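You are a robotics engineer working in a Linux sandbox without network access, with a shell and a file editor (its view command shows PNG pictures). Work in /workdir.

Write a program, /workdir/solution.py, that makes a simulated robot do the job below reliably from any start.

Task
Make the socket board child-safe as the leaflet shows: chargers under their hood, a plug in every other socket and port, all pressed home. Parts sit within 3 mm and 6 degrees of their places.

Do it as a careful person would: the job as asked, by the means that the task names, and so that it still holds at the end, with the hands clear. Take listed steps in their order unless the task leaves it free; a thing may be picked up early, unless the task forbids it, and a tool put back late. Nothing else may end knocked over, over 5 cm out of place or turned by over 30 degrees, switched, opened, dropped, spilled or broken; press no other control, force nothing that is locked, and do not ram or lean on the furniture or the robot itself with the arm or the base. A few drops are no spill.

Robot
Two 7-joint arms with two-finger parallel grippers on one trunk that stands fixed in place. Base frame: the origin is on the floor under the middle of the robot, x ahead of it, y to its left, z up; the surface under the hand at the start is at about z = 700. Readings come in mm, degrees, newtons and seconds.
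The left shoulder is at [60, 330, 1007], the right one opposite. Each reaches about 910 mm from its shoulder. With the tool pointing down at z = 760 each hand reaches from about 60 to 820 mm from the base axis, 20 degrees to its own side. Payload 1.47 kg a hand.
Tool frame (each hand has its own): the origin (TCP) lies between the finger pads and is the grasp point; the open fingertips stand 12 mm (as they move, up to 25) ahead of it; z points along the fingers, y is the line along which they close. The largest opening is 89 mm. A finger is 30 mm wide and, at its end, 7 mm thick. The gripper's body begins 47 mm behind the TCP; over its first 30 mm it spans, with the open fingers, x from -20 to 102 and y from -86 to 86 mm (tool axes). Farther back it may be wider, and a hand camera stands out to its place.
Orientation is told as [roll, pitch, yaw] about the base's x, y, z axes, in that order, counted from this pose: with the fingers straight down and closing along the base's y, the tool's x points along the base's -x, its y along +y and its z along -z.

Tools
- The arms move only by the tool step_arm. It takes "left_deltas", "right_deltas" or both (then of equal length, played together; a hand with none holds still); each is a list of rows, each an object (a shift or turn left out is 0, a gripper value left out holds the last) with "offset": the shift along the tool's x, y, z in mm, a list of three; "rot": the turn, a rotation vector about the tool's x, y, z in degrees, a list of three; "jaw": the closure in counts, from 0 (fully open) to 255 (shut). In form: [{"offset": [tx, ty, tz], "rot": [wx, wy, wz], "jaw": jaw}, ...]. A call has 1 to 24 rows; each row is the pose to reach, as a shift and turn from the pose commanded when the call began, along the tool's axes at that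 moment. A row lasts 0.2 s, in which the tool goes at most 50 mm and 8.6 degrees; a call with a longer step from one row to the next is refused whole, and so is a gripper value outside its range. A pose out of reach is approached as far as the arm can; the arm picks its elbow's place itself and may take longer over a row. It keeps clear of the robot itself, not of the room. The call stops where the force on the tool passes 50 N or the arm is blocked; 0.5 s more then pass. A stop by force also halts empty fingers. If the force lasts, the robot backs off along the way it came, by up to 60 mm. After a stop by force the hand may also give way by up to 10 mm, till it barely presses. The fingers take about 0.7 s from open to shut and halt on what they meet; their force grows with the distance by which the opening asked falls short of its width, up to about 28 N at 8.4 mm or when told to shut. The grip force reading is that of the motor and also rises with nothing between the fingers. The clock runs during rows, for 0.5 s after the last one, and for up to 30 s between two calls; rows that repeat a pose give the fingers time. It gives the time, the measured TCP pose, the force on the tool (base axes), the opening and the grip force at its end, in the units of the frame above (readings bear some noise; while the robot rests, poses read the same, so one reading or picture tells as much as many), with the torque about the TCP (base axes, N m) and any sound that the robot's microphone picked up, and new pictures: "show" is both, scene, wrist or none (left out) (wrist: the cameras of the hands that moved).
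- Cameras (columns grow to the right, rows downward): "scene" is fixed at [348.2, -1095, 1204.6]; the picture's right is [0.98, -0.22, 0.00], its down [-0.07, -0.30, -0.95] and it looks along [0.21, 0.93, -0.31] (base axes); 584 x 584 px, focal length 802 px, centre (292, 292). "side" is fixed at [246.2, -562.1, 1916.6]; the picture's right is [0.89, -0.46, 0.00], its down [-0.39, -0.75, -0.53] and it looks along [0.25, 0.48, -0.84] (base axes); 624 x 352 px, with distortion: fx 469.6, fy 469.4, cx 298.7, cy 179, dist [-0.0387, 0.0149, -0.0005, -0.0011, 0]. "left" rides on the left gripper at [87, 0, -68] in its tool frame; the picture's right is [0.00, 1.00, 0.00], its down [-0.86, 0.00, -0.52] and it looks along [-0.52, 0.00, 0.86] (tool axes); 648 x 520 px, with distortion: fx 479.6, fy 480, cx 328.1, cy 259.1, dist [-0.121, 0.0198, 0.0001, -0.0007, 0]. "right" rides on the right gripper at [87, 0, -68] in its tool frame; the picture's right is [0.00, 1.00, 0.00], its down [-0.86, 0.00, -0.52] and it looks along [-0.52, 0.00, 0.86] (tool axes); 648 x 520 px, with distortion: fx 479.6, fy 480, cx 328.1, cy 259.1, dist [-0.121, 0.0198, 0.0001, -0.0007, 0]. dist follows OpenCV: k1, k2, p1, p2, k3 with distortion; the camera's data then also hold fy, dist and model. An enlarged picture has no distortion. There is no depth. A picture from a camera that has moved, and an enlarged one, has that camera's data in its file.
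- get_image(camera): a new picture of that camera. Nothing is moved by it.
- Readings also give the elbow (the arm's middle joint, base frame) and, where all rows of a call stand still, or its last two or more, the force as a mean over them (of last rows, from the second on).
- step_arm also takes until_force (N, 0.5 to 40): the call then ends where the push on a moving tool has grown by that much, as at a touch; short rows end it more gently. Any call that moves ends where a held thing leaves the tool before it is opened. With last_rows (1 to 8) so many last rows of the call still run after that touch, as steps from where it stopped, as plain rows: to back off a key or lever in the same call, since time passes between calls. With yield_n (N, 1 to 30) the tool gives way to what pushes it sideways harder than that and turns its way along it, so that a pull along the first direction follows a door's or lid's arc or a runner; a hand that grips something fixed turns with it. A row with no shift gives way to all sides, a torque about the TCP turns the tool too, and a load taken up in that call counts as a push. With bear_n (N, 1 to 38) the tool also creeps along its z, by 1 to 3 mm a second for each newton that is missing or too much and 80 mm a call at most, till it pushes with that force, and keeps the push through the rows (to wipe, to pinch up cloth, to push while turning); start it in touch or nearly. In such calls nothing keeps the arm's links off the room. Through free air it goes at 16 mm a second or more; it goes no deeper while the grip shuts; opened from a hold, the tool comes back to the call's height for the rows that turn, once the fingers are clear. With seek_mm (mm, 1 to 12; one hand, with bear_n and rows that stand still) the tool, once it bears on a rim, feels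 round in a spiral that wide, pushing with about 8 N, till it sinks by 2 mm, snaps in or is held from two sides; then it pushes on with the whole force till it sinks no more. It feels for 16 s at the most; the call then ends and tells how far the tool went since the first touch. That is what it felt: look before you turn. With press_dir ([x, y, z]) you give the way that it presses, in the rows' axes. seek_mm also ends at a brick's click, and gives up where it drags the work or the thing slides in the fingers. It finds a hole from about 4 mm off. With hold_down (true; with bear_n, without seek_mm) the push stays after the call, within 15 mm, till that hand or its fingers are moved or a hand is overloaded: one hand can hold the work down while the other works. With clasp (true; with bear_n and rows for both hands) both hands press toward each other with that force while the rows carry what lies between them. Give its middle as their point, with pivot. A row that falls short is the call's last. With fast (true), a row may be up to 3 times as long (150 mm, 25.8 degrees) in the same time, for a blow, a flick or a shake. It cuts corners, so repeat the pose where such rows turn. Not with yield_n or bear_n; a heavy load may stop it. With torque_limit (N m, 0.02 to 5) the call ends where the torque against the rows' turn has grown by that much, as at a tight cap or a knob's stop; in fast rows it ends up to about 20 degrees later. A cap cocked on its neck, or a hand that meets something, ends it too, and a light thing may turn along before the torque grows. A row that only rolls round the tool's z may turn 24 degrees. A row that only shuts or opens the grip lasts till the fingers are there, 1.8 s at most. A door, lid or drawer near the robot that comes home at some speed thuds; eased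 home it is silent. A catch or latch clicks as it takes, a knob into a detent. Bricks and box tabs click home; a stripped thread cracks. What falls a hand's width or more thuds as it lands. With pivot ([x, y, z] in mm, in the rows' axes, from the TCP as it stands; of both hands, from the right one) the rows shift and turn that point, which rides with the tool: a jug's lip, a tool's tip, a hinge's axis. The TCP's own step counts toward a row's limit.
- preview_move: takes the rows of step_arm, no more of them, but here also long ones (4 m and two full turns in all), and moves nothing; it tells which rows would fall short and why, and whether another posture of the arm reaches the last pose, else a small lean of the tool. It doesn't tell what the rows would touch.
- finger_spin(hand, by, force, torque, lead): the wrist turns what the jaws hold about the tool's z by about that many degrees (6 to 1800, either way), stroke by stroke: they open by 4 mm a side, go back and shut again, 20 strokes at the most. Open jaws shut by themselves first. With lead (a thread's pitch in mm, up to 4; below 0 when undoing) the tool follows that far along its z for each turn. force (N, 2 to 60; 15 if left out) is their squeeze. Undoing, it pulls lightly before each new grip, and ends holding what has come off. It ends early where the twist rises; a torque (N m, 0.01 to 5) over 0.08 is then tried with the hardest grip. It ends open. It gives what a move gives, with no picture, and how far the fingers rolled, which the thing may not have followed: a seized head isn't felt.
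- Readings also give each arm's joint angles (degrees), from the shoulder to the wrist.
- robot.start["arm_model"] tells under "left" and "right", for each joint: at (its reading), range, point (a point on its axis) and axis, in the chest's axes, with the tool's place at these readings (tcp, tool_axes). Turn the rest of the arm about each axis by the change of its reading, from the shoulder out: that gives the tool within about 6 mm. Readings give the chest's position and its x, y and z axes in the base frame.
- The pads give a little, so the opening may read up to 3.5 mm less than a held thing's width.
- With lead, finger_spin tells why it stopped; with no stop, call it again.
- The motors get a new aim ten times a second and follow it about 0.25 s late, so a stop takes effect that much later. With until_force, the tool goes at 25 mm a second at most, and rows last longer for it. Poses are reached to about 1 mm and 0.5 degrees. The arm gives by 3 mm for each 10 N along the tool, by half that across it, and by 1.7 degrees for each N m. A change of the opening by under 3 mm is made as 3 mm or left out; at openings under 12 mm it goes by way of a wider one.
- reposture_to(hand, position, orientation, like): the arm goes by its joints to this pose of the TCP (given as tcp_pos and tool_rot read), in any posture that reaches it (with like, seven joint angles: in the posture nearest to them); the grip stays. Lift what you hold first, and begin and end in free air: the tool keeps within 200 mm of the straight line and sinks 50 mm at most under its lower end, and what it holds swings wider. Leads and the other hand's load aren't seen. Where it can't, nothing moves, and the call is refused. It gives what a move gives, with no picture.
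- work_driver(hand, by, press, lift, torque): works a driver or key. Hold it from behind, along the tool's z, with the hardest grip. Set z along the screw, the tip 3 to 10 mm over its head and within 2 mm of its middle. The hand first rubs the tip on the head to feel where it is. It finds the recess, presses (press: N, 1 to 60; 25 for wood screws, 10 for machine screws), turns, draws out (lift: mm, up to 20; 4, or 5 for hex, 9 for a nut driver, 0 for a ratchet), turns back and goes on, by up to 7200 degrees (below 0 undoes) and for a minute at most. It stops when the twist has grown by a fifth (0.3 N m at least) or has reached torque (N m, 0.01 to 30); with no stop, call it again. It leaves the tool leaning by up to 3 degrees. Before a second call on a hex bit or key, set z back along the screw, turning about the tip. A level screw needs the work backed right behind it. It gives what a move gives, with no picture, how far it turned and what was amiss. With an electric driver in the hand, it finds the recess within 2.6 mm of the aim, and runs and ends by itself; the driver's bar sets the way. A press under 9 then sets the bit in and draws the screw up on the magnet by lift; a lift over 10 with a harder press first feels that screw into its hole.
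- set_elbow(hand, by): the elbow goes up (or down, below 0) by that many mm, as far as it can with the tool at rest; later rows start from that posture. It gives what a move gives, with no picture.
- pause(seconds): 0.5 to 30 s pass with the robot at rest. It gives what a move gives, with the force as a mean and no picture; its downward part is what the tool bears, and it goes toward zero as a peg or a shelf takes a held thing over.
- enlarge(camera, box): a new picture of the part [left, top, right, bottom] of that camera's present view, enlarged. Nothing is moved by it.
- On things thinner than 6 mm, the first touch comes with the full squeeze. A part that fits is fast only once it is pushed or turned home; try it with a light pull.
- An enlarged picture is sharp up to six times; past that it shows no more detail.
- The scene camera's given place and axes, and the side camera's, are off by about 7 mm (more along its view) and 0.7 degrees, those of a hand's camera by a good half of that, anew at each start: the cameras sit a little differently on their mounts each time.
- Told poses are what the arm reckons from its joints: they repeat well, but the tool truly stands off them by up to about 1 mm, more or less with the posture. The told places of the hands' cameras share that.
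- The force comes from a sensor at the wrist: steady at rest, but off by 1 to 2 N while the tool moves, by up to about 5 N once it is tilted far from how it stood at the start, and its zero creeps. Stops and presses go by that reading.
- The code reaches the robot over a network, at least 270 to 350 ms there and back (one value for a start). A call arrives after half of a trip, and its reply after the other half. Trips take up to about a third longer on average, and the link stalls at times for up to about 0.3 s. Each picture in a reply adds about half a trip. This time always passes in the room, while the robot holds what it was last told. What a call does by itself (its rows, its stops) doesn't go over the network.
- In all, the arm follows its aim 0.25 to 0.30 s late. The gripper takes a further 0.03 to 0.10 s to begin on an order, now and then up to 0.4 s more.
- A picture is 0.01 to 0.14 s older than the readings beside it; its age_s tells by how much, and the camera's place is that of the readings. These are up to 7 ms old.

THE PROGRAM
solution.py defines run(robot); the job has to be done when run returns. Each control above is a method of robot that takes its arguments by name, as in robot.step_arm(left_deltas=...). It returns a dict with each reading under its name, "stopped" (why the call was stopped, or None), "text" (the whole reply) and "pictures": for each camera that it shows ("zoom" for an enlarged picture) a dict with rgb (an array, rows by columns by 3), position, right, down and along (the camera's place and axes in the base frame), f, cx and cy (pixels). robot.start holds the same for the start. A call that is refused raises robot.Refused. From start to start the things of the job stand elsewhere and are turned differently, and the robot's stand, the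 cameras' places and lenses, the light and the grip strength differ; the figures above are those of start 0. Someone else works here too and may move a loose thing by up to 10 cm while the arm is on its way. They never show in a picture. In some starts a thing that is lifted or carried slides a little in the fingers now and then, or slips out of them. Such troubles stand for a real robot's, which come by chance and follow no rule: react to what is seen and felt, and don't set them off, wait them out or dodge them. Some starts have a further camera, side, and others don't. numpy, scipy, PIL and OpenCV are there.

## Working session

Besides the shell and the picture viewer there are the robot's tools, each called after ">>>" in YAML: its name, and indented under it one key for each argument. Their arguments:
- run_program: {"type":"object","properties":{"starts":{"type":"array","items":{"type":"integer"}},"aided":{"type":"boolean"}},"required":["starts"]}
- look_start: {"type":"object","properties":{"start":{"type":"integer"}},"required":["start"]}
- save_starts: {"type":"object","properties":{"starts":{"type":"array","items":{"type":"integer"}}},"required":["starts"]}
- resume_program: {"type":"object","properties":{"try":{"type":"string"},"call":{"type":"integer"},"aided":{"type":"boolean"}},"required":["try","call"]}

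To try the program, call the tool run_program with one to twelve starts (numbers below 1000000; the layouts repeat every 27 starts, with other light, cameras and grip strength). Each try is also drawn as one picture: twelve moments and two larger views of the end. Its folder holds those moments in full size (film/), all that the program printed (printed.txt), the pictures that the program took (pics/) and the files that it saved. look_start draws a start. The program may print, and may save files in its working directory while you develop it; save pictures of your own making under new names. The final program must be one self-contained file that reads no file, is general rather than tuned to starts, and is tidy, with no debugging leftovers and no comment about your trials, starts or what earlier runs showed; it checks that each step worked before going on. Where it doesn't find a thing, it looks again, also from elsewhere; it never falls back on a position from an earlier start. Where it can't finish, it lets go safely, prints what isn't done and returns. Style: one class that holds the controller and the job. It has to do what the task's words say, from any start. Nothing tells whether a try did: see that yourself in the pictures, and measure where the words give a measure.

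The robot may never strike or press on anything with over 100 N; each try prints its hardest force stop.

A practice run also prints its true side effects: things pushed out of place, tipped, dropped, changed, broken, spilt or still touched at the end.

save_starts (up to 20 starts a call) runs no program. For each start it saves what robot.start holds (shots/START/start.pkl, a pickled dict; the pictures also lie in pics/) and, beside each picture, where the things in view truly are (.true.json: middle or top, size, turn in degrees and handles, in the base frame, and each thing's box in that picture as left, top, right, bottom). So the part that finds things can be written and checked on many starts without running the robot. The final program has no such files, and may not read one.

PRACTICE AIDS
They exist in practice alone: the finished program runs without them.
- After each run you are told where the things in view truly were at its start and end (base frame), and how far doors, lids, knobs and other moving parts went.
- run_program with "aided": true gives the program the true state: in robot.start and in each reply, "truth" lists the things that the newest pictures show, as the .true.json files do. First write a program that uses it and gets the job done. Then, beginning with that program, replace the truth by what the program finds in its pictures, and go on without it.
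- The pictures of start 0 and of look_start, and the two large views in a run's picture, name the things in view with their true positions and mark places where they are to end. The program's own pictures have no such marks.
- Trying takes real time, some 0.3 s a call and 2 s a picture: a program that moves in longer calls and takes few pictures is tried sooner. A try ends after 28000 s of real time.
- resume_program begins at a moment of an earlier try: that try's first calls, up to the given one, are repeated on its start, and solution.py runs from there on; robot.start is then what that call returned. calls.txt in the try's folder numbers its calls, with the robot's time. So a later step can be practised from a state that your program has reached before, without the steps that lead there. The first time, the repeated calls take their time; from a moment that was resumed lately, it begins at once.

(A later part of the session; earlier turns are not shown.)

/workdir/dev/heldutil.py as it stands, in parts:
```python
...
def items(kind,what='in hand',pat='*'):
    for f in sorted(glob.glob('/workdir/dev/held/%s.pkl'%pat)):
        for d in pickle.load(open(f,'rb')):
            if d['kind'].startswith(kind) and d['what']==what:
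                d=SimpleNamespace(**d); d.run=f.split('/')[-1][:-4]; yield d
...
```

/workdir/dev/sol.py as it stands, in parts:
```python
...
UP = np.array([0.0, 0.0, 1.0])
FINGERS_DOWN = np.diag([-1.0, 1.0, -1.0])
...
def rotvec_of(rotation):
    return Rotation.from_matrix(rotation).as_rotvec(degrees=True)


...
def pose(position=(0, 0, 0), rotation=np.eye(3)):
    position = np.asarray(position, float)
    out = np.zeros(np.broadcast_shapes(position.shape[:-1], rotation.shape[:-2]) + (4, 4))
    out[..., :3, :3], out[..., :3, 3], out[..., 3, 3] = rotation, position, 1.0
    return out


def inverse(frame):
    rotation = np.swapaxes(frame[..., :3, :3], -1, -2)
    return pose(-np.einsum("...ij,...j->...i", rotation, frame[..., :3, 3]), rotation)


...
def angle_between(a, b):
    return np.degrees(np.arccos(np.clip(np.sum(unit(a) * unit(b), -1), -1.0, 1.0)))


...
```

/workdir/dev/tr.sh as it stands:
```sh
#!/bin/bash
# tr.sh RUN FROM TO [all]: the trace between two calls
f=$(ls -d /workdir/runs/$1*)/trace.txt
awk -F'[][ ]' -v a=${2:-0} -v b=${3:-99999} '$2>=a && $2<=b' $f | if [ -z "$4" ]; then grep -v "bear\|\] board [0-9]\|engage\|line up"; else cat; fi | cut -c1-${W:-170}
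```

```bash
cd /workdir/dev; W=230 ./tr.sh 043_start129 533 630 all | grep -v "\] board [0-9]" | head -90; python t48.py 2>&1 | tail -50; cat t48.py
```

```text
[533 900] in hand port plug [394.1, -70.8, 793.2] tilt 0 yaw -157 share 0.99 moved [-1.2, -0.2, 1.5] [-0.1, -1.0, 0.1]
[536 903] in hand port plug [393.2, -70.7, 774.8] tilt 2 yaw -157 share 1.00 moved [-0.5, -0.0, 0.1] [-0.0, 1.3, 0.1]
[536 903] line up 0.1 1.4
[537 907] STOP stopped in row 8 (right hand): the force on the tool changed by as much as was asked; the commanded pose now lies on the row's line, as far along as the tool got [-0.2 -0.3  1.2]
[538 909] bear 5.6 [0.3, -0.7, -0.5] [-2.0, -0.4, 7.9] None
[540 910] tilt [0.0, -1.3, 0.0] [-2.3, -1.6, 8.1]
[540 910] engage [-0.6, 0.4, -0.6] [-2.3, -1.6, 8.1]
[541 912] bear -5.0 [-0.1, -0.3, -0.1] [0.9, 0.9, 2.2] None
[542 916] STOP stopped in row 1 (right hand): it sank and bears again, or is held from two sides; the commanded pose is now the measured one [ 0.5 -0.5  6.9]
[543 916] engage [-0.2, 0.6, -0.4] [0.4, -0.7, 6.9]
[544 919] bear -4.1 [0.3, -0.7, -0.2] [0.9, -1.5, 5.0] None
[545 921] bear -2.8 [0.0, -0.5, -0.0] [-3.0, -1.0, 1.2] None
[547 922] in hand port plug [395.7, -69.8, 783.5] tilt 1 yaw -157 share 1.00 moved [-0.1, 0.0, 0.1] [0.1, -0.0, -0.1]
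[550 924] in hand port plug [393.7, -71.2, 773.8] tilt 1 yaw -157 share 1.00 moved [-0.2, 0.0, 0.1] [0.0, 0.2, -0.0]
[550 924] line up 0.9 0.3
[551 928] engage [-0.2, -0.8, -0.7] [-2.7, -0.6, 7.0]
[552 930] bear -4.2 [-0.1, -0.0, -0.5] [0.3, 0.1, -0.2] None
[555 950] tilt [0.1, -3.3, -0.0] [1.4, -0.3, 8.4]
[555 950] engage [-0.0, 7.2, -1.0] [1.4, -0.3, 8.4]
[556 952] bear -5.1 [-0.0, 0.3, 0.7] [2.7, -0.9, 5.7] None
[557 953] bear -3.2 [0.5, 0.1, 0.7] [1.9, 0.3, 3.2] None
[559 955] in hand port plug [392.0, -70.9, 781.1] tilt 1 yaw -157 share 1.00 moved [0.1, 0.0, -0.2] [-0.1, -0.2, 0.1]
[562 957] in hand port plug [392.9, -71.3, 774.0] tilt 1 yaw -157 share 1.00 moved [-0.4, 0.0, 0.5] [0.0, -0.1, -0.0]
[562 957] line up 4.4 0.8
[565 960] in hand port plug [393.8, -66.7, 774.9] tilt 1 yaw -158 share 1.00 moved [0.1, -0.0, -0.2] [-0.1, 0.3, 0.1]
[565 960] line up 1.1 0.5
[566 964] engage [-0.2, -0.3, -1.1] [-2.3, -1.6, 8.1]
[567 965] bear -5.0 [-0.4, -0.4, 0.0] [0.1, 0.2, 0.0] None
[568 969] STOP stopped in row 1 (right hand): it sank and bears again, or is held from two sides; the commanded pose is now the measured one [-0.3 -1.9  6.5]
[570 971] tilt [0.0, -1.1, 0.0] [-1.3, -1.8, 7.2]
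[570 971] engage [-1.6, -0.7, -1.5] [-1.3, -1.8, 7.2]
[571 972] bear -4.4 [0.1, -0.2, 0.1] [1.7, -0.6, 3.0] None
[573 974] in hand port plug [393.7, -66.5, 781.9] tilt 0 yaw -158 share 1.00 moved [0.3, -0.0, -0.3] [0.0, -0.4, -0.1]
[573 974] SETBACK the port plug does not go in
[589 1004] straighten right [ 21.  12.  12.  82. -22.  60.  39.]
[598 1013] listed [('port ', [681, -420, 742]), ('port ', [635, -422, 745]), ('hood', [754, -403, 742]), ('charg', [665, 306, 755]), ('charg', [600, 305, 759]), ('charg', [537, 306, 759])]
[598 1013] === deliver port plug [ 681. -420.  742.]
[599 1023] straighten left [ 15.  14.  19.  79. -24.  61.  39.]
[605 1030] inspect port plug [680.6, -419.9, 741.4] tilt 6 yaw 89 share 0.77
[605 1030] plan right w 18.0 skew 0 seat 1 cost 2.2 pitch 0 end [392.5, -65.7, 756.5] tilt 1 tooltilt 1
[608 1036] before the grasp port plug [680.8, -419.3, 741.2] tilt 5 yaw 90 share 0.79
[612 1043] in hand port plug [681.5, -421.1, 782.6] tilt 1 yaw 90 share 1.00 moved [-0.4, -0.4, -1.0] [0.1, 4.3, -0.2]
[616 1048] in hand port plug [392.8, -66.5, 795.7] tilt 0 yaw -158 share 1.00 moved [-1.0, -0.2, 1.3] [-0.2, -0.7, 0.2]
[619 1052] in hand port plug [393.5, -66.4, 775.7] tilt 2 yaw -158 share 1.00 moved [-0.4, -0.0, 0.1] [-0.1, 1.0, 0.1]
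[619 1052] line up 0.9 1.4
[620 1056] engage [-0.7, -0.4, -1.0] [-2.6, -1.7, 8.0]
[621 1057] bear -4.9 [0.7, -0.7, -0.5] [0.0, -0.1, 0.0] None
[622 1070] STOP stopped in row 1 (right hand): it sank and bears again, or is held from two sides; the commanded pose is now the measured one [1.2 0.2 0.9]
[622 1070] HEARD snap
[622 1070] engage [-3.6, -0.7, -9.7] [0.8, 0.0, 0.9]
[623 1072] bear 5.6 [0.2, -0.7, 0.4] [-2.0, -1.3, 9.2] None
[624 1074] bear 5.6 [-0.2, -0.3, -0.2] [-3.7, 0.4, 12.7] None
[625 1075] bear -8.2 [0.1, 0.3, -0.2] [0.8, -0.8, 5.7] None
[626 1077] bear -3.3 [-0.4, 0.2, 0.4] [2.3, 1.5, -0.1] None
[630 1080] seated port plug [396.9, -64.8, 760.0] tilt 0 yaw -158 share 1.00 [0.73, 0.02, -1.01]
[630 1080] === deliver port plug [ 635. -422.  745.]
 [ -0.6  -0.7  -1.6   0.3   2.5 -10.4]
 [ -0.4  -0.6  -1.5  -0.1   2.3 -10.2]
 [ -0.4  -0.5  -0.7   3.   -0.3  -5.8]
 [  0.2  -1.   -1.9   0.5   3.9 -10.6]
 [  0.4  -0.8  -1.7   1.3   1.9  -9.2]
 [ -0.9   0.3  -0.6  -0.3  -0.1  -9.7]
 [  0.3   1.2  -0.4   0.3  -0.8  -9. ]
 [  0.   -0.4  -1.9  -0.    1.3 -10.2]
 [  0.5  -0.1  -1.7   0.7   0.7  -9.8]
 [  1.7  -0.7   0.8  -0.2   1.5  -3.9]
 [ -0.8  -0.3  -1.4   1.4  -0.2 -10.4]
 [ -0.3  -0.   -1.6  -0.5  -0.7  -9.8]
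 [ -0.3  -0.   -1.6  -1.3  -1.2  -9.5]
 [ -0.2   0.   -1.3  -0.5   1.1 -10.1]
 [ -0.2  -0.4  -1.6  -0.4   2.2  -6.8]
 [  0.2   0.4  -1.7  -0.3   0.8 -10.6]
 [  0.    0.3  -1.3   0.1  -0.7  -8.3]
 [ -0.2  -0.   -0.9   0.1  -1.1  -9.3]
 [ -1.1   0.3  -1.9  -0.3   1.7 -10.3]
 [ -0.3  -0.4  -1.5   1.9   1.   -6.5]
 [  0.7  -0.2  -2.    1.7  -1.  -10.4]
 [  0.7  -0.6  -1.6  -0.7   2.  -10.6]
 [  0.5  -0.6  -1.4  -0.3   0.1  -9.9]
 [  0.3  -0.5  -1.8   1.7   2.2 -10.3]
 [ -0.3   0.1  -0.9  -1.7   0.7  -9.4]
 [  0.3   1.2   1.1  -0.1  -1.6  -7.9]
 [ -1.   -0.4  -1.4  -0.6   3.3 -10.4]
 [ -0.4   0.1  -2.1   0.6   1.  -10.4]
 [ -0.9  -1.1  -1.5   1.    2.3 -10.6]
 [  0.3  -1.3  -1.7   0.6   3.7  -9. ]
 [  0.1  -1.   -1.9   0.3   3.3  -7.1]
 [  0.7   1.   -1.2   0.7  -0.1  -9.4]
 [ -1.3  -1.2  -1.2  -1.1   1.1 -10.1]
 [ -0.3  -0.8  -1.1   1.4   0.4 -10. ]
 [  0.7  -0.1  -1.5  -0.4   1.4 -10.5]
 [ -0.1   0.8  -1.9  -1.3   1.4 -10.1]
 [ -0.7   0.1  -1.7   2.6  -3.4 -10.1]
 [ -0.5  -0.5  -1.    0.6   1.5  -9.9]
 [ -1.1  -0.6  -0.8   0.1   1.5 -10. ]
 [ -0.4   0.7  -1.8   0.2   0.2 -10.4]
 [ -0.4  -1.   -1.3  -0.7   2.   -9.6]
 [ -0.9   1.   -1.2   1.1  -0.   -5.8]
 [  1.3  -0.8  -1.5   2.6   4.1 -10.3]
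 [  0.3  -1.6  -1.4   0.    3.3  -8.2]
 [ -0.9  -0.5  -0.7   1.9   0.7  -6. ]
 [ -0.7  -0.4  -1.   -3.6  -0.7  -9.7]
 [ -1.9  -0.1  -0.    0.3  -1.   -7.8]
 [ -0.3   0.2  -1.2   1.1   1.   -8.2]
 [ -1.8  -0.3  -0.    1.7  -0.6  -4.8]
 [ -1.   -1.4  -1.4   2.8  -0.4  -5.8]]
import glob,re,collections,numpy as np
S=collections.defaultdict(list)
for run in sorted(glob.glob('../runs/0[34]*_start*')):
    try: L=open(run+'/trace.txt').read().splitlines()
    except: continue
    kind=None; cur=None
    for l in L:
        m=re.search(r'=== deliver (\S+)',l)
        if m: kind=m[1]; cur=None
        m=re.search(r'\[(\d+) \d+\] engage (\[.*?\]) (\[.*?\])',l)
        if m:
            if cur is None: cur=dict(run=run[8:],call=int(m[1]),e=[],ok=False,n=0); S[kind].append(cur)
            cur['e'].append((eval(m[2]),eval(m[3])))
        if cur is not None and '] line up' in l and not cur['ok']: cur['n']+=1
        if cur is not None and '] seated' in l: cur['ok']=True
for k,v in S.items():
    z=np.array([c['e'][0][0][2] for c in v])
    print(k,len(v),'first z pct',np.percentile(z,[5,25,50,75,90,97]),'on rim(>-2.2)',(z>-2.2).sum(),'retries',sum(c['n']>0 for c in v),'failed',sum(not c['ok'] for c in v))
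    if k!='hood':
      for c in v:
        if c['e'][0][0][2]>-2.2 and (k!='port' or c['n']): print('    ',c['run'],c['call'],[e[0] for e in c['e']][:3],c['n'],c['ok'])
v=[c for c in S['port'] if c['e'][0][0][2]>-2.2 and len(c['e'])>1 and not c['n']]
print(np.array([c['e'][0][0]+c['e'][1][0] for c in v]))
```

```bash
cd /workdir; cat src/b_shapes.py; cat dev/hook_trace.py
```

```text
# ---------------------------------------------------------------- the things of the job

def block(size, centre, corner=0.0, edge=0.0):
    """A convex piece: a box with rounded upright corners and rounded rims."""
    half = np.array(size) / 2
    points = []
    for quarter, arc, rim, side in lattice(range(4), np.linspace(0, 90, 5), (0, 45, 90), (-1, 1)):
        heading, rim = np.radians(quarter * 90 + arc), np.radians(rim)
        middle = np.radians(quarter * 90 + 45)
        flat = np.sign([np.cos(middle), np.sin(middle)]) * (half[:2] - corner)
        flat += (corner - edge + edge * np.cos(rim)) * np.array([np.cos(heading), np.sin(heading)])
        points.append([*flat, side * (half[2] - edge + edge * np.sin(rim))])
    return SimpleNamespace(frame=pose(centre), half=half, round=corner, edge=edge, pin=False,
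                           points=np.unique(np.round(points, 4), axis=0) + centre)


def blade(size, x, y, yaw=0.0, taper=(0.35, 0.8, 2.0)):
    """A convex piece: a flat pin with a tapered tip that hangs under the seating plane."""
    half = np.array(size) / 2
    frame = pose([x, y, -half[2]], about(2, yaw))
    shank = box_corners(-half + [0, 0, taper[2]], half)
    tip = box_corners(-half + [taper[0], taper[1], 0], half * [1, 1, -1] - [taper[0], taper[1], 0])
    return SimpleNamespace(frame=frame, half=half, pin=True, points=apply(frame, np.vstack([shank, tip])))


def rectangle(x, y, z, width, height, corner, step=4.0):
    """Points and outward normals along the straight sides of a level, rounded rectangle."""
    half, points, normals = (width / 2, height / 2), [], []
    for axis, sign in itertools.product((0, 1), (-1, 1)):
        run = half[1 - axis] - corner
        for along in np.linspace(-run, run, max(3, int(2 * run / step) + 1)):
            point, normal = np.array([x, y, z], float), np.zeros(3)
            point[axis] += sign * half[axis]
            point[1 - axis] += along
            normal[axis] = sign
            points.append(point)
            normals.append(normal)
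    return np.array(points), np.array(normals)


def resting_ways(pieces, middle):
    """The ways a part can lie on a level surface: its rotation, its height and how far it may rock."""
    points = np.vstack([piece.points for piece in pieces])
    ways = []
    for plane in np.unique(np.round(ConvexHull(points).equations, 3), axis=0):
        rotation = turn(swing(unit(plane[:3]), -UP))
        placed = (points - middle) @ rotation.T
        depth = -placed[:, 2].min()
        feet = cv2.convexHull(placed[placed[:, 2] < 0.25 - depth, :2].astype(np.float32))
        margin = cv2.pointPolygonTest(feet, (0.0, 0.0), True) if len(feet) > 2 else -1.0
        if margin > 1.0:
            ways.append(SimpleNamespace(rotation=rotation, height=depth - (rotation @ middle)[2],
                                        rock=np.degrees(np.arctan2(margin, depth)), depth=depth))
    kept = []
    for way in sorted(ways, key=lambda way: (round(way.depth, 1), -way.rock)):
        if all(angle_between(way.rotation[2], other.rotation[2]) > 12 for other in kept):
            kept.append(way)
    return kept


def part(name, pieces, seats, grips, entry, press, mark=None, outlet=None):
    """A kind of part. Its frame lies where it meets the board, with z up when it is seated.

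    grips lists (piece, closing axis, whether it can be pressed home so); entry is the height at which it
    begins to engage, press the force that seats it. A keyed plug has a mark; a charger has an outlet and bare pins.
    """
    volumes = [np.prod(piece.half) for piece in pieces]
    middle = np.average([piece.frame[:3, 3] for piece in pieces], axis=0, weights=volumes)
    points = np.vstack([piece.points for piece in pieces])
    return SimpleNamespace(name=name, pieces=pieces, seats=[pose(seat) for seat in seats], grips=grips, entry=entry,
                           press=press, mark=mark, outlet=outlet, middle=middle, points=points,
                           shadow=ConvexHull(points).area / 4.4,
                           coloured=[piece for piece in pieces if not (outlet and piece.pin)],
                           radius=np.linalg.norm(points - middle, axis=1).max(), top=points[:, 2].max(),
                           twins=[pose()] if mark is not None else [pose(), pose(rotation=about(2, 180))],
                           ways=resting_ways(pieces, middle))


def bare_body(kind):
    """A kind as it shows when its pins are hidden in the board."""
    return SimpleNamespace(**{**vars(kind), "coloured": [piece for piece in kind.pieces if not piece.pin]})


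def middle_of(kind, frame):
    return apply(frame, kind.middle[None])[..., 0, :]


def placed(kind, rotation, middle):
    """The pose of a part that has this rotation and its middle here."""
    return pose(middle - rotation @ kind.middle, rotation)


def turn_between(kind, a, b):
    """The angle between two poses of a part, whichever of its like ends is taken."""
    return min(apart(a @ twin, b)[1] for twin in kind.twins)


STRIP_Y, STRIP_SIZE, BOARD_HEIGHT, PAD_HEIGHT, CHANNEL_DEPTH = 44.0, (399.0, 56.0), 41.5, 8.0, 29.5
HOOD_WALL = 3.0

THREE_PIN = part(
    "three-pin plug",
    [block((24, 12, 14), (0, 0, 10), 2.0, 2.0), block((36, 36, 3), (0, 0, 1.5), 6.0, 1.0),
     blade((1.5, 6.3, 17), 0, 6.1), blade((1.5, 6.3, 17), -6.8, -6.15, -30), blade((1.5, 6.3, 17), 6.8, -6.15, 30)],
    seats=[(-160 + 56 * i, STRIP_Y, 0) for i in range(6)],
    grips=[(0, 1, True), (0, 0, True), (1, 0, False), (1, 1, False)], entry=17.0, press=35.0,
    mark=np.array([[-4.0, 9.0, 3.1], [4.0, 9.0, 3.1], [0.0, 16.0, 3.1]]))
TWO_PIN = part(
    "two-pin plug",
    [block((20, 12, 14), (0, 0, 10), 2.0, 2.0), block((30, 22, 3), (0, 0, 1.5), 6.0, 1.0),
     blade((1.5, 6.3, 16), -6.3, 0), blade((1.5, 6.3, 16), 6.3, 0)],
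    seats=[(-40 + 42 * i, -STRIP_Y, 0) for i in range(3)],
    grips=[(0, 1, True), (0, 0, True), (1, 0, False), (1, 1, False)], entry=16.0, press=35.0)
PORT_PLUG = part(
    "port plug",
    [block((13, 18, 15), (0, 0, 7.5), 2.0, 2.0), blade((4.5, 12, 9), 0, 0, taper=(0.5, 0.5, 1.0))],
    seats=[(88 + 30 * i, -STRIP_Y, 0) for i in range(4)],
    grips=[(0, 1, True), (0, 0, True), (0, 2, False)], entry=9.0, press=28.0)
CHARGER = part(
    "charger",
    [block((28, 34, 40), (0, 0, 20), 4.0, 4.0), blade((1.5, 6.3, 16), -6.3, 0), blade((1.5, 6.3, 16), 6.3, 0)],
    seats=[(-170 + 39 * i, -STRIP_Y, PAD_HEIGHT) for i in range(3)],
    grips=[(0, 1, True), (0, 0, True)], entry=16.0, press=35.0, outlet=rectangle(0, 0, 40, 12.1, 5.2, 1.0, 1.4))
HOOD = part(
    "hood",
    [block((44, 14, 16), (0, 0, 64.6), 3.0, 3.0), block((131, 51, 56.6), (0, 0, 28.3), 0.5, 0.5)],
    seats=[(-132, -STRIP_Y, 0)],
    grips=[(0, 1, True), (0, 0, True), (1, 1, True), (1, 2, False)], entry=PAD_HEIGHT, press=35.0)
LEAFLET_ORDER = (THREE_PIN, TWO_PIN, PORT_PLUG, CHARGER, HOOD)

# The two strips, the chargers' pad, the switch, the base, the mains plug and the two runs of its cord.
BOARD_PIECES = [block((*STRIP_SIZE, 30), (0, STRIP_Y, -15)), block((*STRIP_SIZE, 30), (0, -STRIP_Y, -15)),
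                block((123, 43, PAD_HEIGHT), (-132, -STRIP_Y, PAD_HEIGHT / 2)), block((24, 26, 8), (172, STRIP_Y, 4)),
                block((432, 202, 12), (1, 11, -CHANNEL_DEPTH - 6)), block((50, 34, 30), (-122, 92, -15)),
                block((320, 36, 8), (55, 90, -25)), block((14, 150, 14), (208, 31, -20))]


def board_lines():
    """The printed outlines round the sockets (dark or light lines) and the strips' rims (shade 0)."""
    printed = [(THREE_PIN, 39.7, 39.7, 8, -1), (TWO_PIN, 32.3, 26.7, 6, -1), (PORT_PLUG, 15.2, 22.8, 4, -1),
               (CHARGER, 32.2, 35.8, 7, 1)]
    runs = [(*rectangle(*seat[:3, 3], width, height, corner), shade)
            for kind, width, height, corner, shade in printed for seat in kind.seats]
    runs += [(*rectangle(0, y, 0, *STRIP_SIZE, 4, 7.0), 0) for y in (STRIP_Y, -STRIP_Y)]
    return SimpleNamespace(points=np.vstack([run[0] for run in runs]), normals=np.vstack([run[1] for run in runs]),
                           shade=np.concatenate([np.full(len(run[0]), run[2]) for run in runs]))


BOARD_LINES = board_lines()
LEAFLET_WIDTH, LEAFLET_SLOPE = 425.0, np.array([150.0, 0.0, 265.0])
TABLE_LEVEL, MAT_HEIGHT, RACK_HEIGHT, RAIL_WIDTH = 700.0, 15.0, 20.0, 12.0
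CELL, MAP_CORNER, MAP_SIZE = 2.0, np.array([50.0, -900.0]), np.array([1300.0, 1800.0])


RESUME = None


class Traced(SocketBoardJob):
    """Prints and draws what the job measures."""
    def __init__(self, robot, out='.'):
        JOB[:] = [self]; self.base = 0; self.robot = robot; self.reading = robot.start
        if not RESUME: super().__init__(robot)
        else: self.restore(RESUME)
        self.out = out; self.trace = open(out + '/trace.txt', 'w'); self.count = 0
    def say(self, *a):
        self.trace.write('[%d %.0f] ' % (self.robot._n - 1, self.reading['time_s']) + ' '.join(str(x) for x in a) + '\n'); self.trace.flush()
    def note(self, what, *a):
        f = lambda x: np.round(x, 1).tolist() if isinstance(x, (float, np.ndarray, np.floating)) else x
        if what == 'plan':
            c = a[0]
            if c is None: return self.say('plan None')
            return self.say('plan', c.hand, 'w', c.width, 'skew', c.skew, 'seat', 'R' if c.rough else c.seat, 'cost %.1f' % c.cost, 'pitch %.0f' % angle_between(c.grasp[:3, 2], -UP),
                            'end', f(c.end[:3, 3]), 'tilt %.0f' % angle_between(c.end[:3, 2], UP), 'tooltilt %.0f' % angle_between((c.end @ c.grasp)[:3, 2], -UP))
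        if len(a) >= 4 and hasattr(a[0], 'pieces'):
            kind, frame, share, views = a[:4]
            extra = [np.round(x, 2).tolist() for x in a[4:]]
            if what == 'in hand':
                d = inverse(views[0].tool) @ frame @ inverse(self.held.frame)
                extra = ['moved', f(apply(d, self.held.contact[None])[0] - self.held.contact), f(rotvec_of(d[:3, :3]))]
            self.say(what, kind.name, f(middle_of(kind, frame)), 'tilt %.0f yaw %.0f' % (angle_between(frame[:3, 2], UP), np.degrees(np.arctan2(frame[1, 0], frame[0, 0]))), 'share %.2f' % share, *extra)
            for k, v in enumerate(views):
                im = np.clip(v.rgb[:, :, ::-1], 0, 255).astype(np.uint8).copy()
                for p in kind.pieces:
                    cv2.polylines(im, [cv2.convexHull(np.int32(np.clip(project(v, apply(frame, p.points)), -9999, 9999) * 8))], True, (0, 255, 0), 1, cv2.LINE_AA, 3)
                if kind.mark is not None: cv2.polylines(im, [np.int32(project(v, apply(frame, kind.mark)) * 8)], True, (255, 255, 0), 1, cv2.LINE_AA, 3)
                for p in project(v, apply(self.board, BOARD_LINES.points)):
                    if abs(p).max() < 5000: cv2.circle(im, (int(p[0] * 8), int(p[1] * 8)), 10, (0, 0, 255), -1, cv2.LINE_AA, 3)
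                cv2.putText(im, '%d %s %.2f' % (self.robot._n - 1, what, share), (4, 22), 0, 0.8, (0, 255, 255), 2, cv2.LINE_AA)
                cv2.imwrite('%s/v%04d_%s%d.jpg' % (self.out, self.robot._n - 1, what.replace(' ', ''), k), im)
            return
        self.say(what, *[f(x) for x in a])
    def track_board(self, view, *a, **k):
        before = self.board; m = super().track_board(view, *a, **k)
        if m is None: self.say('board lost')
        else:
            d = inverse(before) @ self.board
            self.say('board %.2f %d/%d' % (m.share, m.count, len(m.lines.points)), np.round(d[:3, 3], 2).tolist(), np.round(rotvec_of(d[:3, :3]), 2).tolist())
        return m
    def list_parts(self, views):
        super().list_parts(views); self.say('listed', [(i.kind.name[:5], np.round(middle_of(i.kind, i.frame)).astype(int).tolist()) for i in self.loose])
    def play(self, hand, poses, gap=None, **o):
        ok = super().play(hand, poses, gap, **o)
        if not ok: self.say('STOP', self.reading['stopped'], self.force(hand))
        if self.reading.get('heard'): self.say('HEARD', self.reading['heard'])
        return ok
    def deliver(self, item):
        state = {k: v for k, v in vars(self).items() if k not in ('robot', 'trace', 'loose', 'out', 'reading', 'base', 'skip', 'fails', 'troubles') and not callable(v)}
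        state['at_kind'] = item.kind.name; state['attempt'] = None; state['setbacks'] = [{**vars(i), 'kind': i.kind.name} for i in self.setbacks]
        state['loose'] = [{**vars(i), 'kind': i.kind.name} for i in self.loose]
        import gzip
        with gzip.open('%s/state%04d.pkl' % (self.out, self.robot._n - 1 + self.base), 'wb', 1) as f: pickle.dump(state, f)
        self.say('=== deliver', item.kind.name, np.round(middle_of(item.kind, item.frame)))
        super().deliver(item)
    def restore(self, path):
        import gzip
        state = pickle.load(gzip.open(path)); kinds = {k.name: k for k in LEAFLET_ORDER}
        state['loose'] = [SimpleNamespace(**{**i, 'kind': kinds[i['kind']]}) for i in state['loose']]
        state['setbacks'] = [SimpleNamespace(**{**i, 'kind': kinds[i['kind']]}) for i in state.get('setbacks', [])]; self.astray = False; self.attempt = None
        vars(self).update(state); self.troubles = (RuntimeError, ValueError, IndexError, cv2.error, self.robot.Refused); self.base = int(path[-8:-4])
        self.first_survey = lambda: None; self.skip = 2
    skip = 0; fails = 0; at_kind = None
    def fill(self, kind):
        if self.at_kind in (None, kind.name): self.at_kind = None; super().fill(kind)
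    def straighten(self, hand):
        if self.skip: self.skip -= 1; return
        before = self.joints(hand); super().straighten(hand); self.say('straighten', hand, np.round(before))
    def follow_route(self, hand, poses, gap):
        r = super().follow_route(hand, poses, gap)
        if not r: self.say('NO ROUTE', np.round(self.joints(hand)), np.round(posture(self.arms[hand], poses[-1]).joints))
        return r
    def recover(self):
        import sys, traceback; self.say('SETBACK', sys.exc_info()[1]); self.fails += 1
        if sys.exc_info()[0] is not RuntimeError: print(traceback.format_exc())
        if self.fails >= MOST_FAILS: raise SystemExit_('too many setbacks')
        super().recover()


MOST_FAILS = 10
_follow = follow
def follow(kind, frames, view, clear, spread, basis=None):
    r = _follow(kind, frames, view, clear, spread, basis)
    with open('follows.pkl', 'ab') as f:
        pickle.dump(dict(kind=kind.name, bare=len(kind.coloured) < len(kind.pieces) and not kind.outlet, frames=np.array(frames), call=JOB[0].robot._n - 1, clear=np.packbits(clear), spread=spread, basis=basis, result=r,
                         mount=JOB[0].mount, bias=JOB[0].bias, white=JOB[0].white, told_mount=JOB[0].told_mount), f)
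    return r
JOB = []
class SystemExit_(Exception): pass


def run(robot):
    job = Traced(Logged(robot))
    try: job.work()
    except SystemExit_: print('aborted')
    finally: print('time', job.reading['time_s'], 'calls', job.robot._n)
```

```bash
cd /workdir/dev; cat hook_log.py; cat rawutil.py | head -40; cat folutil.py | head -40; sed -n 1,227p ../src/a_geometry.py
```

```text
import pickle, time as _time


class Logged:
    """Records every call and reply; pictures go to PNG files."""
    def __init__(self, robot):
        self._r = robot; self.Refused = robot.Refused; self.start = robot.start
        self._f = open('log.pkl', 'wb'); self._n = 0
        self._put('start', {}, robot.start)
    def _put(self, name, kw, reply):
        if isinstance(reply, dict):
            reply = dict(reply)
            reply['pictures'] = {k: {**p, 'rgb': cv2.imencode('.png', p['rgb'], [cv2.IMWRITE_PNG_COMPRESSION, 1])[1]} for k, p in reply.get('pictures', {}).items()}
        pickle.dump((name, kw, reply), self._f); self._f.flush(); self._n += 1
    def __getattr__(self, name):
        def call(**kw):
            try:
                reply = getattr(self._r, name)(**kw)
            except self.Refused as e:
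                self._put(name, kw, 'REFUSED ' + str(e)); raise
            self._put(name, kw, reply)
            return reply
        return call
from util import *
import json,os
_T=state_of('/workdir/runs/033_start107',460).told_mount
def rawpic(run,n):
    f=glob.glob('/workdir/runs/%s/pics/%03d_*.png'%(run,n))[0]; p=json.load(open(f[:-4]+'.json')); p['rgb']=cv2.imread(f)[:,:,::-1].copy(); return p,f[:-4].split('_')[-1]
def rawview(run,n,C=None,hand='right',gap=88.8):
    p,h=rawpic(run,n); hand=hand if h=='zoom' else h
    v=view_of(p,hand,_T[hand],gap)
    return develop(v,C['mount'][hand] if C else _T[hand],np.zeros(3),C['white'][hand] if C else np.ones(3))
def numbers(run): return sorted(int(os.path.basename(f).split('_')[0]) for f in glob.glob('/workdir/runs/%s/pics/*.png'%run))
def calib(run):
    f='/tmp/calib_%s.pkl'%run
    if os.path.exists(f): return pickle.load(open(f,'rb'))
    C=dict(mount={},white={})
    N=[n for n in numbers(run) if n>0]
    for hand in HANDS:
        own=[n for n in N if rawpic(run,n)[1]==hand][:7] if 0 else [n for n in N[:20] if glob.glob('/workdir/runs/%s/pics/%03d_%s.png'%(run,n,hand))][2:7]
        job=SocketBoardJob.__new__(SocketBoardJob); job.board=job.mat=job.held=None; job.loose=[]; job.seated={k.name:{} for k in LEAFLET_ORDER}; job.level=715.
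        V=[rawview(run,n) for n in own]; M=[job.spot_board(V[0]).lines]; C['white'][hand]=white_of(V[0],job.board)
        M+=[job.track_board(v,ANYWHERE).lines for v in V[1:]]
        C['mount'][hand],C['board'],s=calibrate(M,job.board,_T[hand]); print(hand,own,s,C['board'][:3,3])
    pickle.dump(C,open(f,'wb')); return C
from util import *
def fols(kind,what='in hand',pat='*'):
    for f in sorted(glob.glob('/workdir/dev/fol/%s_%s.pkl'%(pat,kind))):
        for d in pickle.load(open(f,'rb')):
            if d['what']==what:
                d=SimpleNamespace(**d); d.run=f.split('/')[-1][:-9]; d.kind=bare_body(KIND[d.kind]) if d.bare else KIND[d.kind]; yield d
def fview(d):
    v=view_of({**d.pic,'rgb':cv2.imdecode(d.pic['rgb'],1)},d.hand,d.told_mount[d.hand],d.gap)
    v=develop(v,d.mount[d.hand],d.bias[d.hand],d.white[d.hand])
    return v,np.unpackbits(d.clear)[:v.clear.size].reshape(v.clear.shape)
"""Makes the socket board child-safe: safety plugs, port plugs, chargers, then the hood.

Lengths are in mm, forces in N; poses are 4 x 4 matrices in the base frame unless named otherwise.
"""
import itertools
from contextlib import suppress
from functools import lru_cache
from types import SimpleNamespace

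import cv2
import numpy as np
from scipy.ndimage import maximum_filter1d
from scipy.optimize import least_squares
from scipy.spatial import ConvexHull
from scipy.spatial.transform import Rotation, Slerp

# ---------------------------------------------------------------- poses

UP = np.array([0.0, 0.0, 1.0])
FINGERS_DOWN = np.diag([-1.0, 1.0, -1.0])


def unit(v):
    return v / (np.linalg.norm(v, axis=-1, keepdims=True) + 1e-12)


def wrap(degrees):
    return (degrees + 180.0) % 360.0 - 180.0


def turn(rotvec):
    """Rotation matrices of rotation vectors given in degrees."""
    return Rotation.from_rotvec(np.array(rotvec, float), degrees=True).as_matrix()


def rotvec_of(rotation):
    return Rotation.from_matrix(rotation).as_rotvec(degrees=True)


def about(axis, degrees):
    """Rotation matrices about the coordinate axis with this index."""
    angle = np.radians(degrees)
    i, j = (axis + 1) % 3, (axis + 2) % 3
    out = np.zeros(np.shape(angle) + (3, 3))
    out[..., axis, axis] = 1.0
    out[..., i, i] = out[..., j, j] = np.cos(angle)
    out[..., j, i] = np.sin(angle)
    out[..., i, j] = -np.sin(angle)
    return out


def pose(position=(0, 0, 0), rotation=np.eye(3)):
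    position = np.asarray(position, float)
    out = np.zeros(np.broadcast_shapes(position.shape[:-1], rotation.shape[:-2]) + (4, 4))
    out[..., :3, :3], out[..., :3, 3], out[..., 3, 3] = rotation, position, 1.0
    return out


def inverse(frame):
    rotation = np.swapaxes(frame[..., :3, :3], -1, -2)
    return pose(-np.einsum("...ij,...j->...i", rotation, frame[..., :3, 3]), rotation)


def apply(frame, points):
    """Points (n, 3) carried by one pose, or by each of many."""
    return np.asarray(points, float) @ np.swapaxes(frame[..., :3, :3], -1, -2) + frame[..., None, :3, 3]


def shifted(frame, offset):
    out = frame.copy()
    out[..., :3, 3] += offset
    return out


def apart(a, b):
    """Distance and angle between two poses."""
    return np.linalg.norm(a[:3, 3] - b[:3, 3]), np.linalg.norm(rotvec_of(a[:3, :3].T @ b[:3, :3]))


def angle_between(a, b):
    return np.degrees(np.arccos(np.clip(np.sum(unit(a) * unit(b), -1), -1.0, 1.0)))


def swing(start, end):
    """Rotation vector of the shortest turn from one direction to another."""
    axis = np.cross(start, end)
    if np.linalg.norm(axis) < 1e-9:
        axis = np.cross(start, [1.0, 0.0, 0.0])
    return unit(axis) * angle_between(start, end)


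def lattice(*axes):
    return np.stack(np.meshgrid(*axes, indexing="ij"), -1).reshape(-1, len(axes)).astype(float)


# ---------------------------------------------------------------- the arm

UPPER_ARM = np.array([52.5, 0.0, 293.0])
FOREARM = np.array([-77.5, 0.0, 342.5])
WRIST_TO_TCP = np.array([-76.0, 0.0, 246.8])
FLANGE = np.diag([-1.0, -1.0, 1.0])
EASY_STRETCH, FULL_STRETCH, AWKWARD = 615.0, 646.5, 7.0


def arm_of(start, hand):
    """Shoulder, joint signs and joint ranges of one arm."""
    model = start["arm_model"][hand]
    side = np.sign(model["axis"][0][2])
    return SimpleNamespace(shoulder=np.add(start["chest position"], model["point"][0]),
                           signs=np.array([side, 1, side, 1, side, 1, side]), ranges=np.array(model["range"]))


def stretch(arm, tools):
    """Least distance from shoulder to wrist that these tool poses need."""
    axis = tools[..., :3, 2]
    flange = tools[..., :3, 3] - WRIST_TO_TCP[2] * axis - arm.shoulder
    along = np.sum(flange * axis, -1)
    across = np.sqrt(np.maximum(np.sum(flange * flange, -1) - along ** 2, 0.0))
    return np.hypot(across + WRIST_TO_TCP[0], along)


def posture(arm, tool):
    """The easiest elbow-up joint angles for a tool pose and their cost, or None if there are none."""
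    q7 = np.arange(-168.0, 169.0, 3.0)
    hand = tool[:3, :3] @ FLANGE @ about(2, -q7)
    wrist = tool[:3, 3] - hand @ WRIST_TO_TCP - arm.shoulder
    span = np.linalg.norm(wrist, axis=1)
    upper, fore = np.linalg.norm(UPPER_ARM), np.linalg.norm(FOREARM)
    bend = np.arccos(np.clip((span ** 2 - upper ** 2 - fore ** 2) / (2 * upper * fore), -1, 1))
    q4 = np.degrees(bend) + angle_between(UPPER_ARM, FOREARM)
    in_forearm = about(1, -q4) @ UPPER_ARM + FOREARM
    in_hand = np.einsum("nji,nj->ni", hand, wrist)
    ratio = in_forearm[:, 2] / np.hypot(in_hand[:, 0], in_hand[:, 2])
    best = None
    for wrist_side, shoulder_side in itertools.product((1, -1), repeat=2):
        q6 = wrap(np.degrees(wrist_side * np.arccos(np.clip(ratio, -1, 1))
                             - np.arctan2(in_hand[:, 0], in_hand[:, 2])))
        bent = np.einsum("nij,nj->ni", about(1, q6), in_hand)
        q5 = wrap(np.degrees(np.arctan2(0.0, in_forearm[:, 0]) - np.arctan2(bent[:, 1], bent[:, 0])))
        top = hand @ about(1, -q6) @ about(2, -q5) @ about(1, -q4)
        q1 = np.degrees(np.arctan2(shoulder_side * top[:, 1, 2], shoulder_side * top[:, 0, 2]))
        q2 = shoulder_side * np.degrees(np.arccos(np.clip(top[:, 2, 2], -1, 1)))
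        q3 = np.degrees(np.arctan2(shoulder_side * top[:, 2, 1], -shoulder_side * top[:, 2, 0]))
        joints = np.stack([q1, q2, q3, q4, q5, q6, q7], 1) * arm.signs
        free = ((joints > arm.ranges[:, 0] + 5) & (joints < arm.ranges[:, 1] - 5)).all(1)
        normal = top[:, :, 1]
        lean = angle_between(normal, np.cross(UP, wrist))
        cost = ((lean / 30) ** 2 + (q5 / 70) ** 2 + (q3 / 120) ** 2 + (np.maximum(abs(q7) - 145, 0) / 15) ** 2
                + np.maximum(span - EASY_STRETCH, 0) / 10 + np.maximum(q6 - 120, 0) / 15 + AWKWARD * (q6 < 12))
        cost[~free | (span > FULL_STRETCH) | (abs(ratio) > 1) | (lean > 50) | (abs(q5) > 105) | (q6 < -25)] = np.inf
        i = np.argmin(cost)
        if np.isfinite(cost[i]) and (best is None or cost[i] < best.cost):
            best = SimpleNamespace(joints=joints[i], cost=cost[i], lean=lean[i])
    return best


def elbow_lean(arm, joints):
    """How far the plane of the arm leans from the upright at these joint angles."""
    q1, q2, q3, q4 = (joints * arm.signs)[:4]
    top = about(2, q1) @ about(1, q2) @ about(2, q3)
    return angle_between(top[:, 1], np.cross(UP, top @ (UPPER_ARM + about(1, q4) @ FOREARM)))


def lean_and_spin(rotation):
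    """A tool's orientation as a lean from straight down, after a spin about the vertical."""
    lean = swing(-UP, rotation[:, 2])
    upright = turn(-lean) @ rotation @ FINGERS_DOWN
    return lean, np.degrees(np.arctan2(upright[1, 0], upright[0, 0]))


def tool_rotation(lean, spin):
    return turn(lean) @ about(2, spin) @ FINGERS_DOWN


# ---------------------------------------------------------------- the gripper

FULL_GAP = 88.8
FINGER_HALF, FINGER_THICK = 15.3, 7.0
CAMERA_MOUNT = pose([87.0, 0.0, -68.0], about(1, -31.14) @ about(2, 90.0))


def tip_reach(gap):
    """How far the fingertips stand ahead of the TCP."""
    return np.sqrt(55.0 ** 2 - (gap / 2 - 8.5) ** 2) - 29.6


def finger_boxes(gap):
    """Opposite corners of the pads, their backs and the knuckles, in the tool frame."""
    tip, inner = tip_reach(gap), gap / 2
    one = np.array([[[-FINGER_HALF, inner, tip - 40], [FINGER_HALF, inner + FINGER_THICK, tip]],
                    [[-8.5, inner + FINGER_THICK, tip - 40], [8.5, inner + 14, tip - 8.5]],
                    [[-14.0, inner + 1, tip - 62], [14.0, inner + 21, tip - 40]]])
    return np.concatenate([one, one * [1, -1, 1]])


def box_corners(low, high):
    return lattice(*zip(low, high))


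def box_edges(low, high, step):
    """Points along the edges of a box."""
    ticks = [np.linspace(a, b, int(np.ceil(abs(b - a) / step)) + 1) for a, b in zip(low, high)]
    points = lattice(*ticks)
    return points[(np.isclose(points, low) | np.isclose(points, high)).sum(1) >= 2]


@lru_cache(maxsize=None)
def finger_points(gap):
    """Outline of the front ends of both fingers."""
    boxes = finger_boxes(gap)[[0, 1, 3, 4]]
    return np.vstack([box_edges(*box, 7.7 if i % 2 else 5.2) for i, box in enumerate(boxes)])


@lru_cache(maxsize=None)
def body_points(gap):
    """Outline of the knuckles, the gripper's body, its camera and the wrist."""
    tip, inner = tip_reach(gap), gap / 2
    knuckles = [box_edges(*box, 15.0) for box in finger_boxes(gap)[[2, 5]]]
    links = lattice([-7, 7], [-0.39 * gap - 52, 0.39 * gap + 52], [tip - 66, tip - 82])
    housing = [box_edges([-25, -51, -60], [25, 51, -46], 17.0), box_edges([-37, -48, -153], [37, 48, -125], 30.0),
               box_edges([-57, -18, -119], [-30, 18, -82], 13.0)]
    camera = apply(CAMERA_MOUNT, box_edges([-20, -15, -27], [20, 15, 0], 14.0))
    rings = [apply(pose([0, 0, z], about(2, np.arange(0, 360, 45))), [[40, 0, 0]])[:, 0] for z in (-180, -230, -285)]
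    return np.vstack(knuckles + [links, [[0, inner + 33, tip - 55], [0, -inner - 33, tip - 55]]]
                     + housing + [camera] + rings)
```

```bash
cd /workdir/dev; cat > t49.py <<'EOF'
from util import *
import os,collections
def load(f):
    out=[]
    with open(f,'rb') as h:
        while True:
            try: out.append(pickle.load(h))
            except Exception: return out
S=collections.defaultdict(list)
for run in sorted(glob.glob('../runs/0[34]*_start*')):
    if not (os.path.exists(run+'/follows.pkl') and os.path.exists(run+'/log.pkl')): continue
    F=load(run+'/follows.pkl')
    L=[]
    with open(run+'/log.pkl','rb') as h:
        while True:
            try:
                n,kw,r=pickle.load(h)
                if isinstance(r,dict): r.pop('pictures',None)
                L.append((n,kw,r))
            except Exception: break
    def tool(n,hand,bias):
        while not (isinstance(L[n][2],dict) and hand+'_tcp_pos' in L[n][2]): n-=1
        r=L[n][2]; return pose(np.array(r[hand+'_tcp_pos'])+bias[hand],Rotation.from_euler('xyz',r[hand+'_tool_rot'],degrees=True).as_matrix()@FINGERS_DOWN)
    for a,b in zip(F,F[1:]):
        if a['spread'][0]==3 and b['spread'][0]==0.4 and a['kind']==b['kind']:
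            steps=[n for n in range(a['call']+1,b['call']) if L[n][0]=='step_arm']
            if not steps: continue
            hand='left' if 'left_deltas' in L[steps[0]][1] else 'right'
            op=[n for n in steps if any('jaw' in r for r in L[n][1][hand+'_deltas'])]
            if not op: continue
            seek=any('seek_mm' in L[n][1] for n in steps)
            t0=tool(a['call'],hand,a['bias']); t1=tool(op[0],hand,a['bias'])
            held=inverse(t0)@a['result'][0]; real=inverse(t1)@b['result'][0]
            t1b=tool(steps[0],hand,a['bias'])
            S[a['kind']].append((run[8:],a['call'],seek,*(real[:3,3]-held[:3,3]),*rotvec_of(real[:3,:3]@held[:3,:3].T),angle_between(t0[:3,2],-UP),b['result'][0][0,3]))
pickle.dump(dict(S),open('/tmp/t49.pkl','wb'))
np.set_printoptions(precision=2,suppress=True,linewidth=160)
for k,v in S.items():
    A=np.array([x[2:] for x in v],float)
    for s in (0,1):
        B=A[A[:,0]==s]
        if len(B): print(k,'seek',s,len(B),'median',np.median(B[:,1:],0),'mad',1.48*np.median(abs(B[:,1:7]-np.median(B[:,1:7],0)),0))
EOF
timeout 550 python t49.py
```

```text
three-pin plug seek 0 164 median [  0.37   0.01  -1.02  -0.    -0.36  -0.01   8.91 593.16] mad [1.04 0.69 1.27 0.53 0.72 0.24]
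three-pin plug seek 1 64 median [  0.41   0.11  -1.22  -0.11  -0.21   0.1   14.5  619.29] mad [0.75 0.72 1.25 0.62 0.68 0.22]
two-pin plug seek 0 89 median [  0.43   0.01  -1.06  -0.03  -0.6   -0.03   0.89 574.69] mad [0.8  0.63 1.15 0.33 0.67 0.22]
two-pin plug seek 1 25 median [  0.63  -0.53  -1.57   0.16  -0.38   0.01   0.85 574.82] mad [1.33 1.01 1.07 0.39 0.43 0.13]
port plug seek 0 69 median [  0.66  -0.08  -0.95   0.1    0.16  -0.04   3.31 493.08] mad [0.84 1.37 1.29 0.89 0.83 0.3 ]
port plug seek 1 83 median [  1.17  -0.23  -0.88   0.04   0.1   -0.1    2.06 504.37] mad [1.16 0.93 1.05 0.55 0.57 0.31]
charger seek 0 76 median [  1.19   0.09  -1.3   -0.15   0.53  -0.06   1.5  625.77] mad [1.42 1.17 1.59 0.63 0.65 0.3 ]
charger seek 1 38 median [  1.85   0.25  -1.33  -0.35   0.86  -0.22   0.92 636.51] mad [1.15 1.07 1.48 0.4  0.56 0.25]
hood seek 0 17 median [ -0.44   0.03  -1.1   -0.06  -0.38   0.12  22.6  598.82] mad [2.09 1.16 1.33 0.45 1.33 0.36]
hood seek 1 22 median [ -0.52  -0.14  -0.83   0.37  -0.31   0.08  23.33 668.2 ] mad [1.26 1.7  1.25 0.62 0.95 0.44]
```

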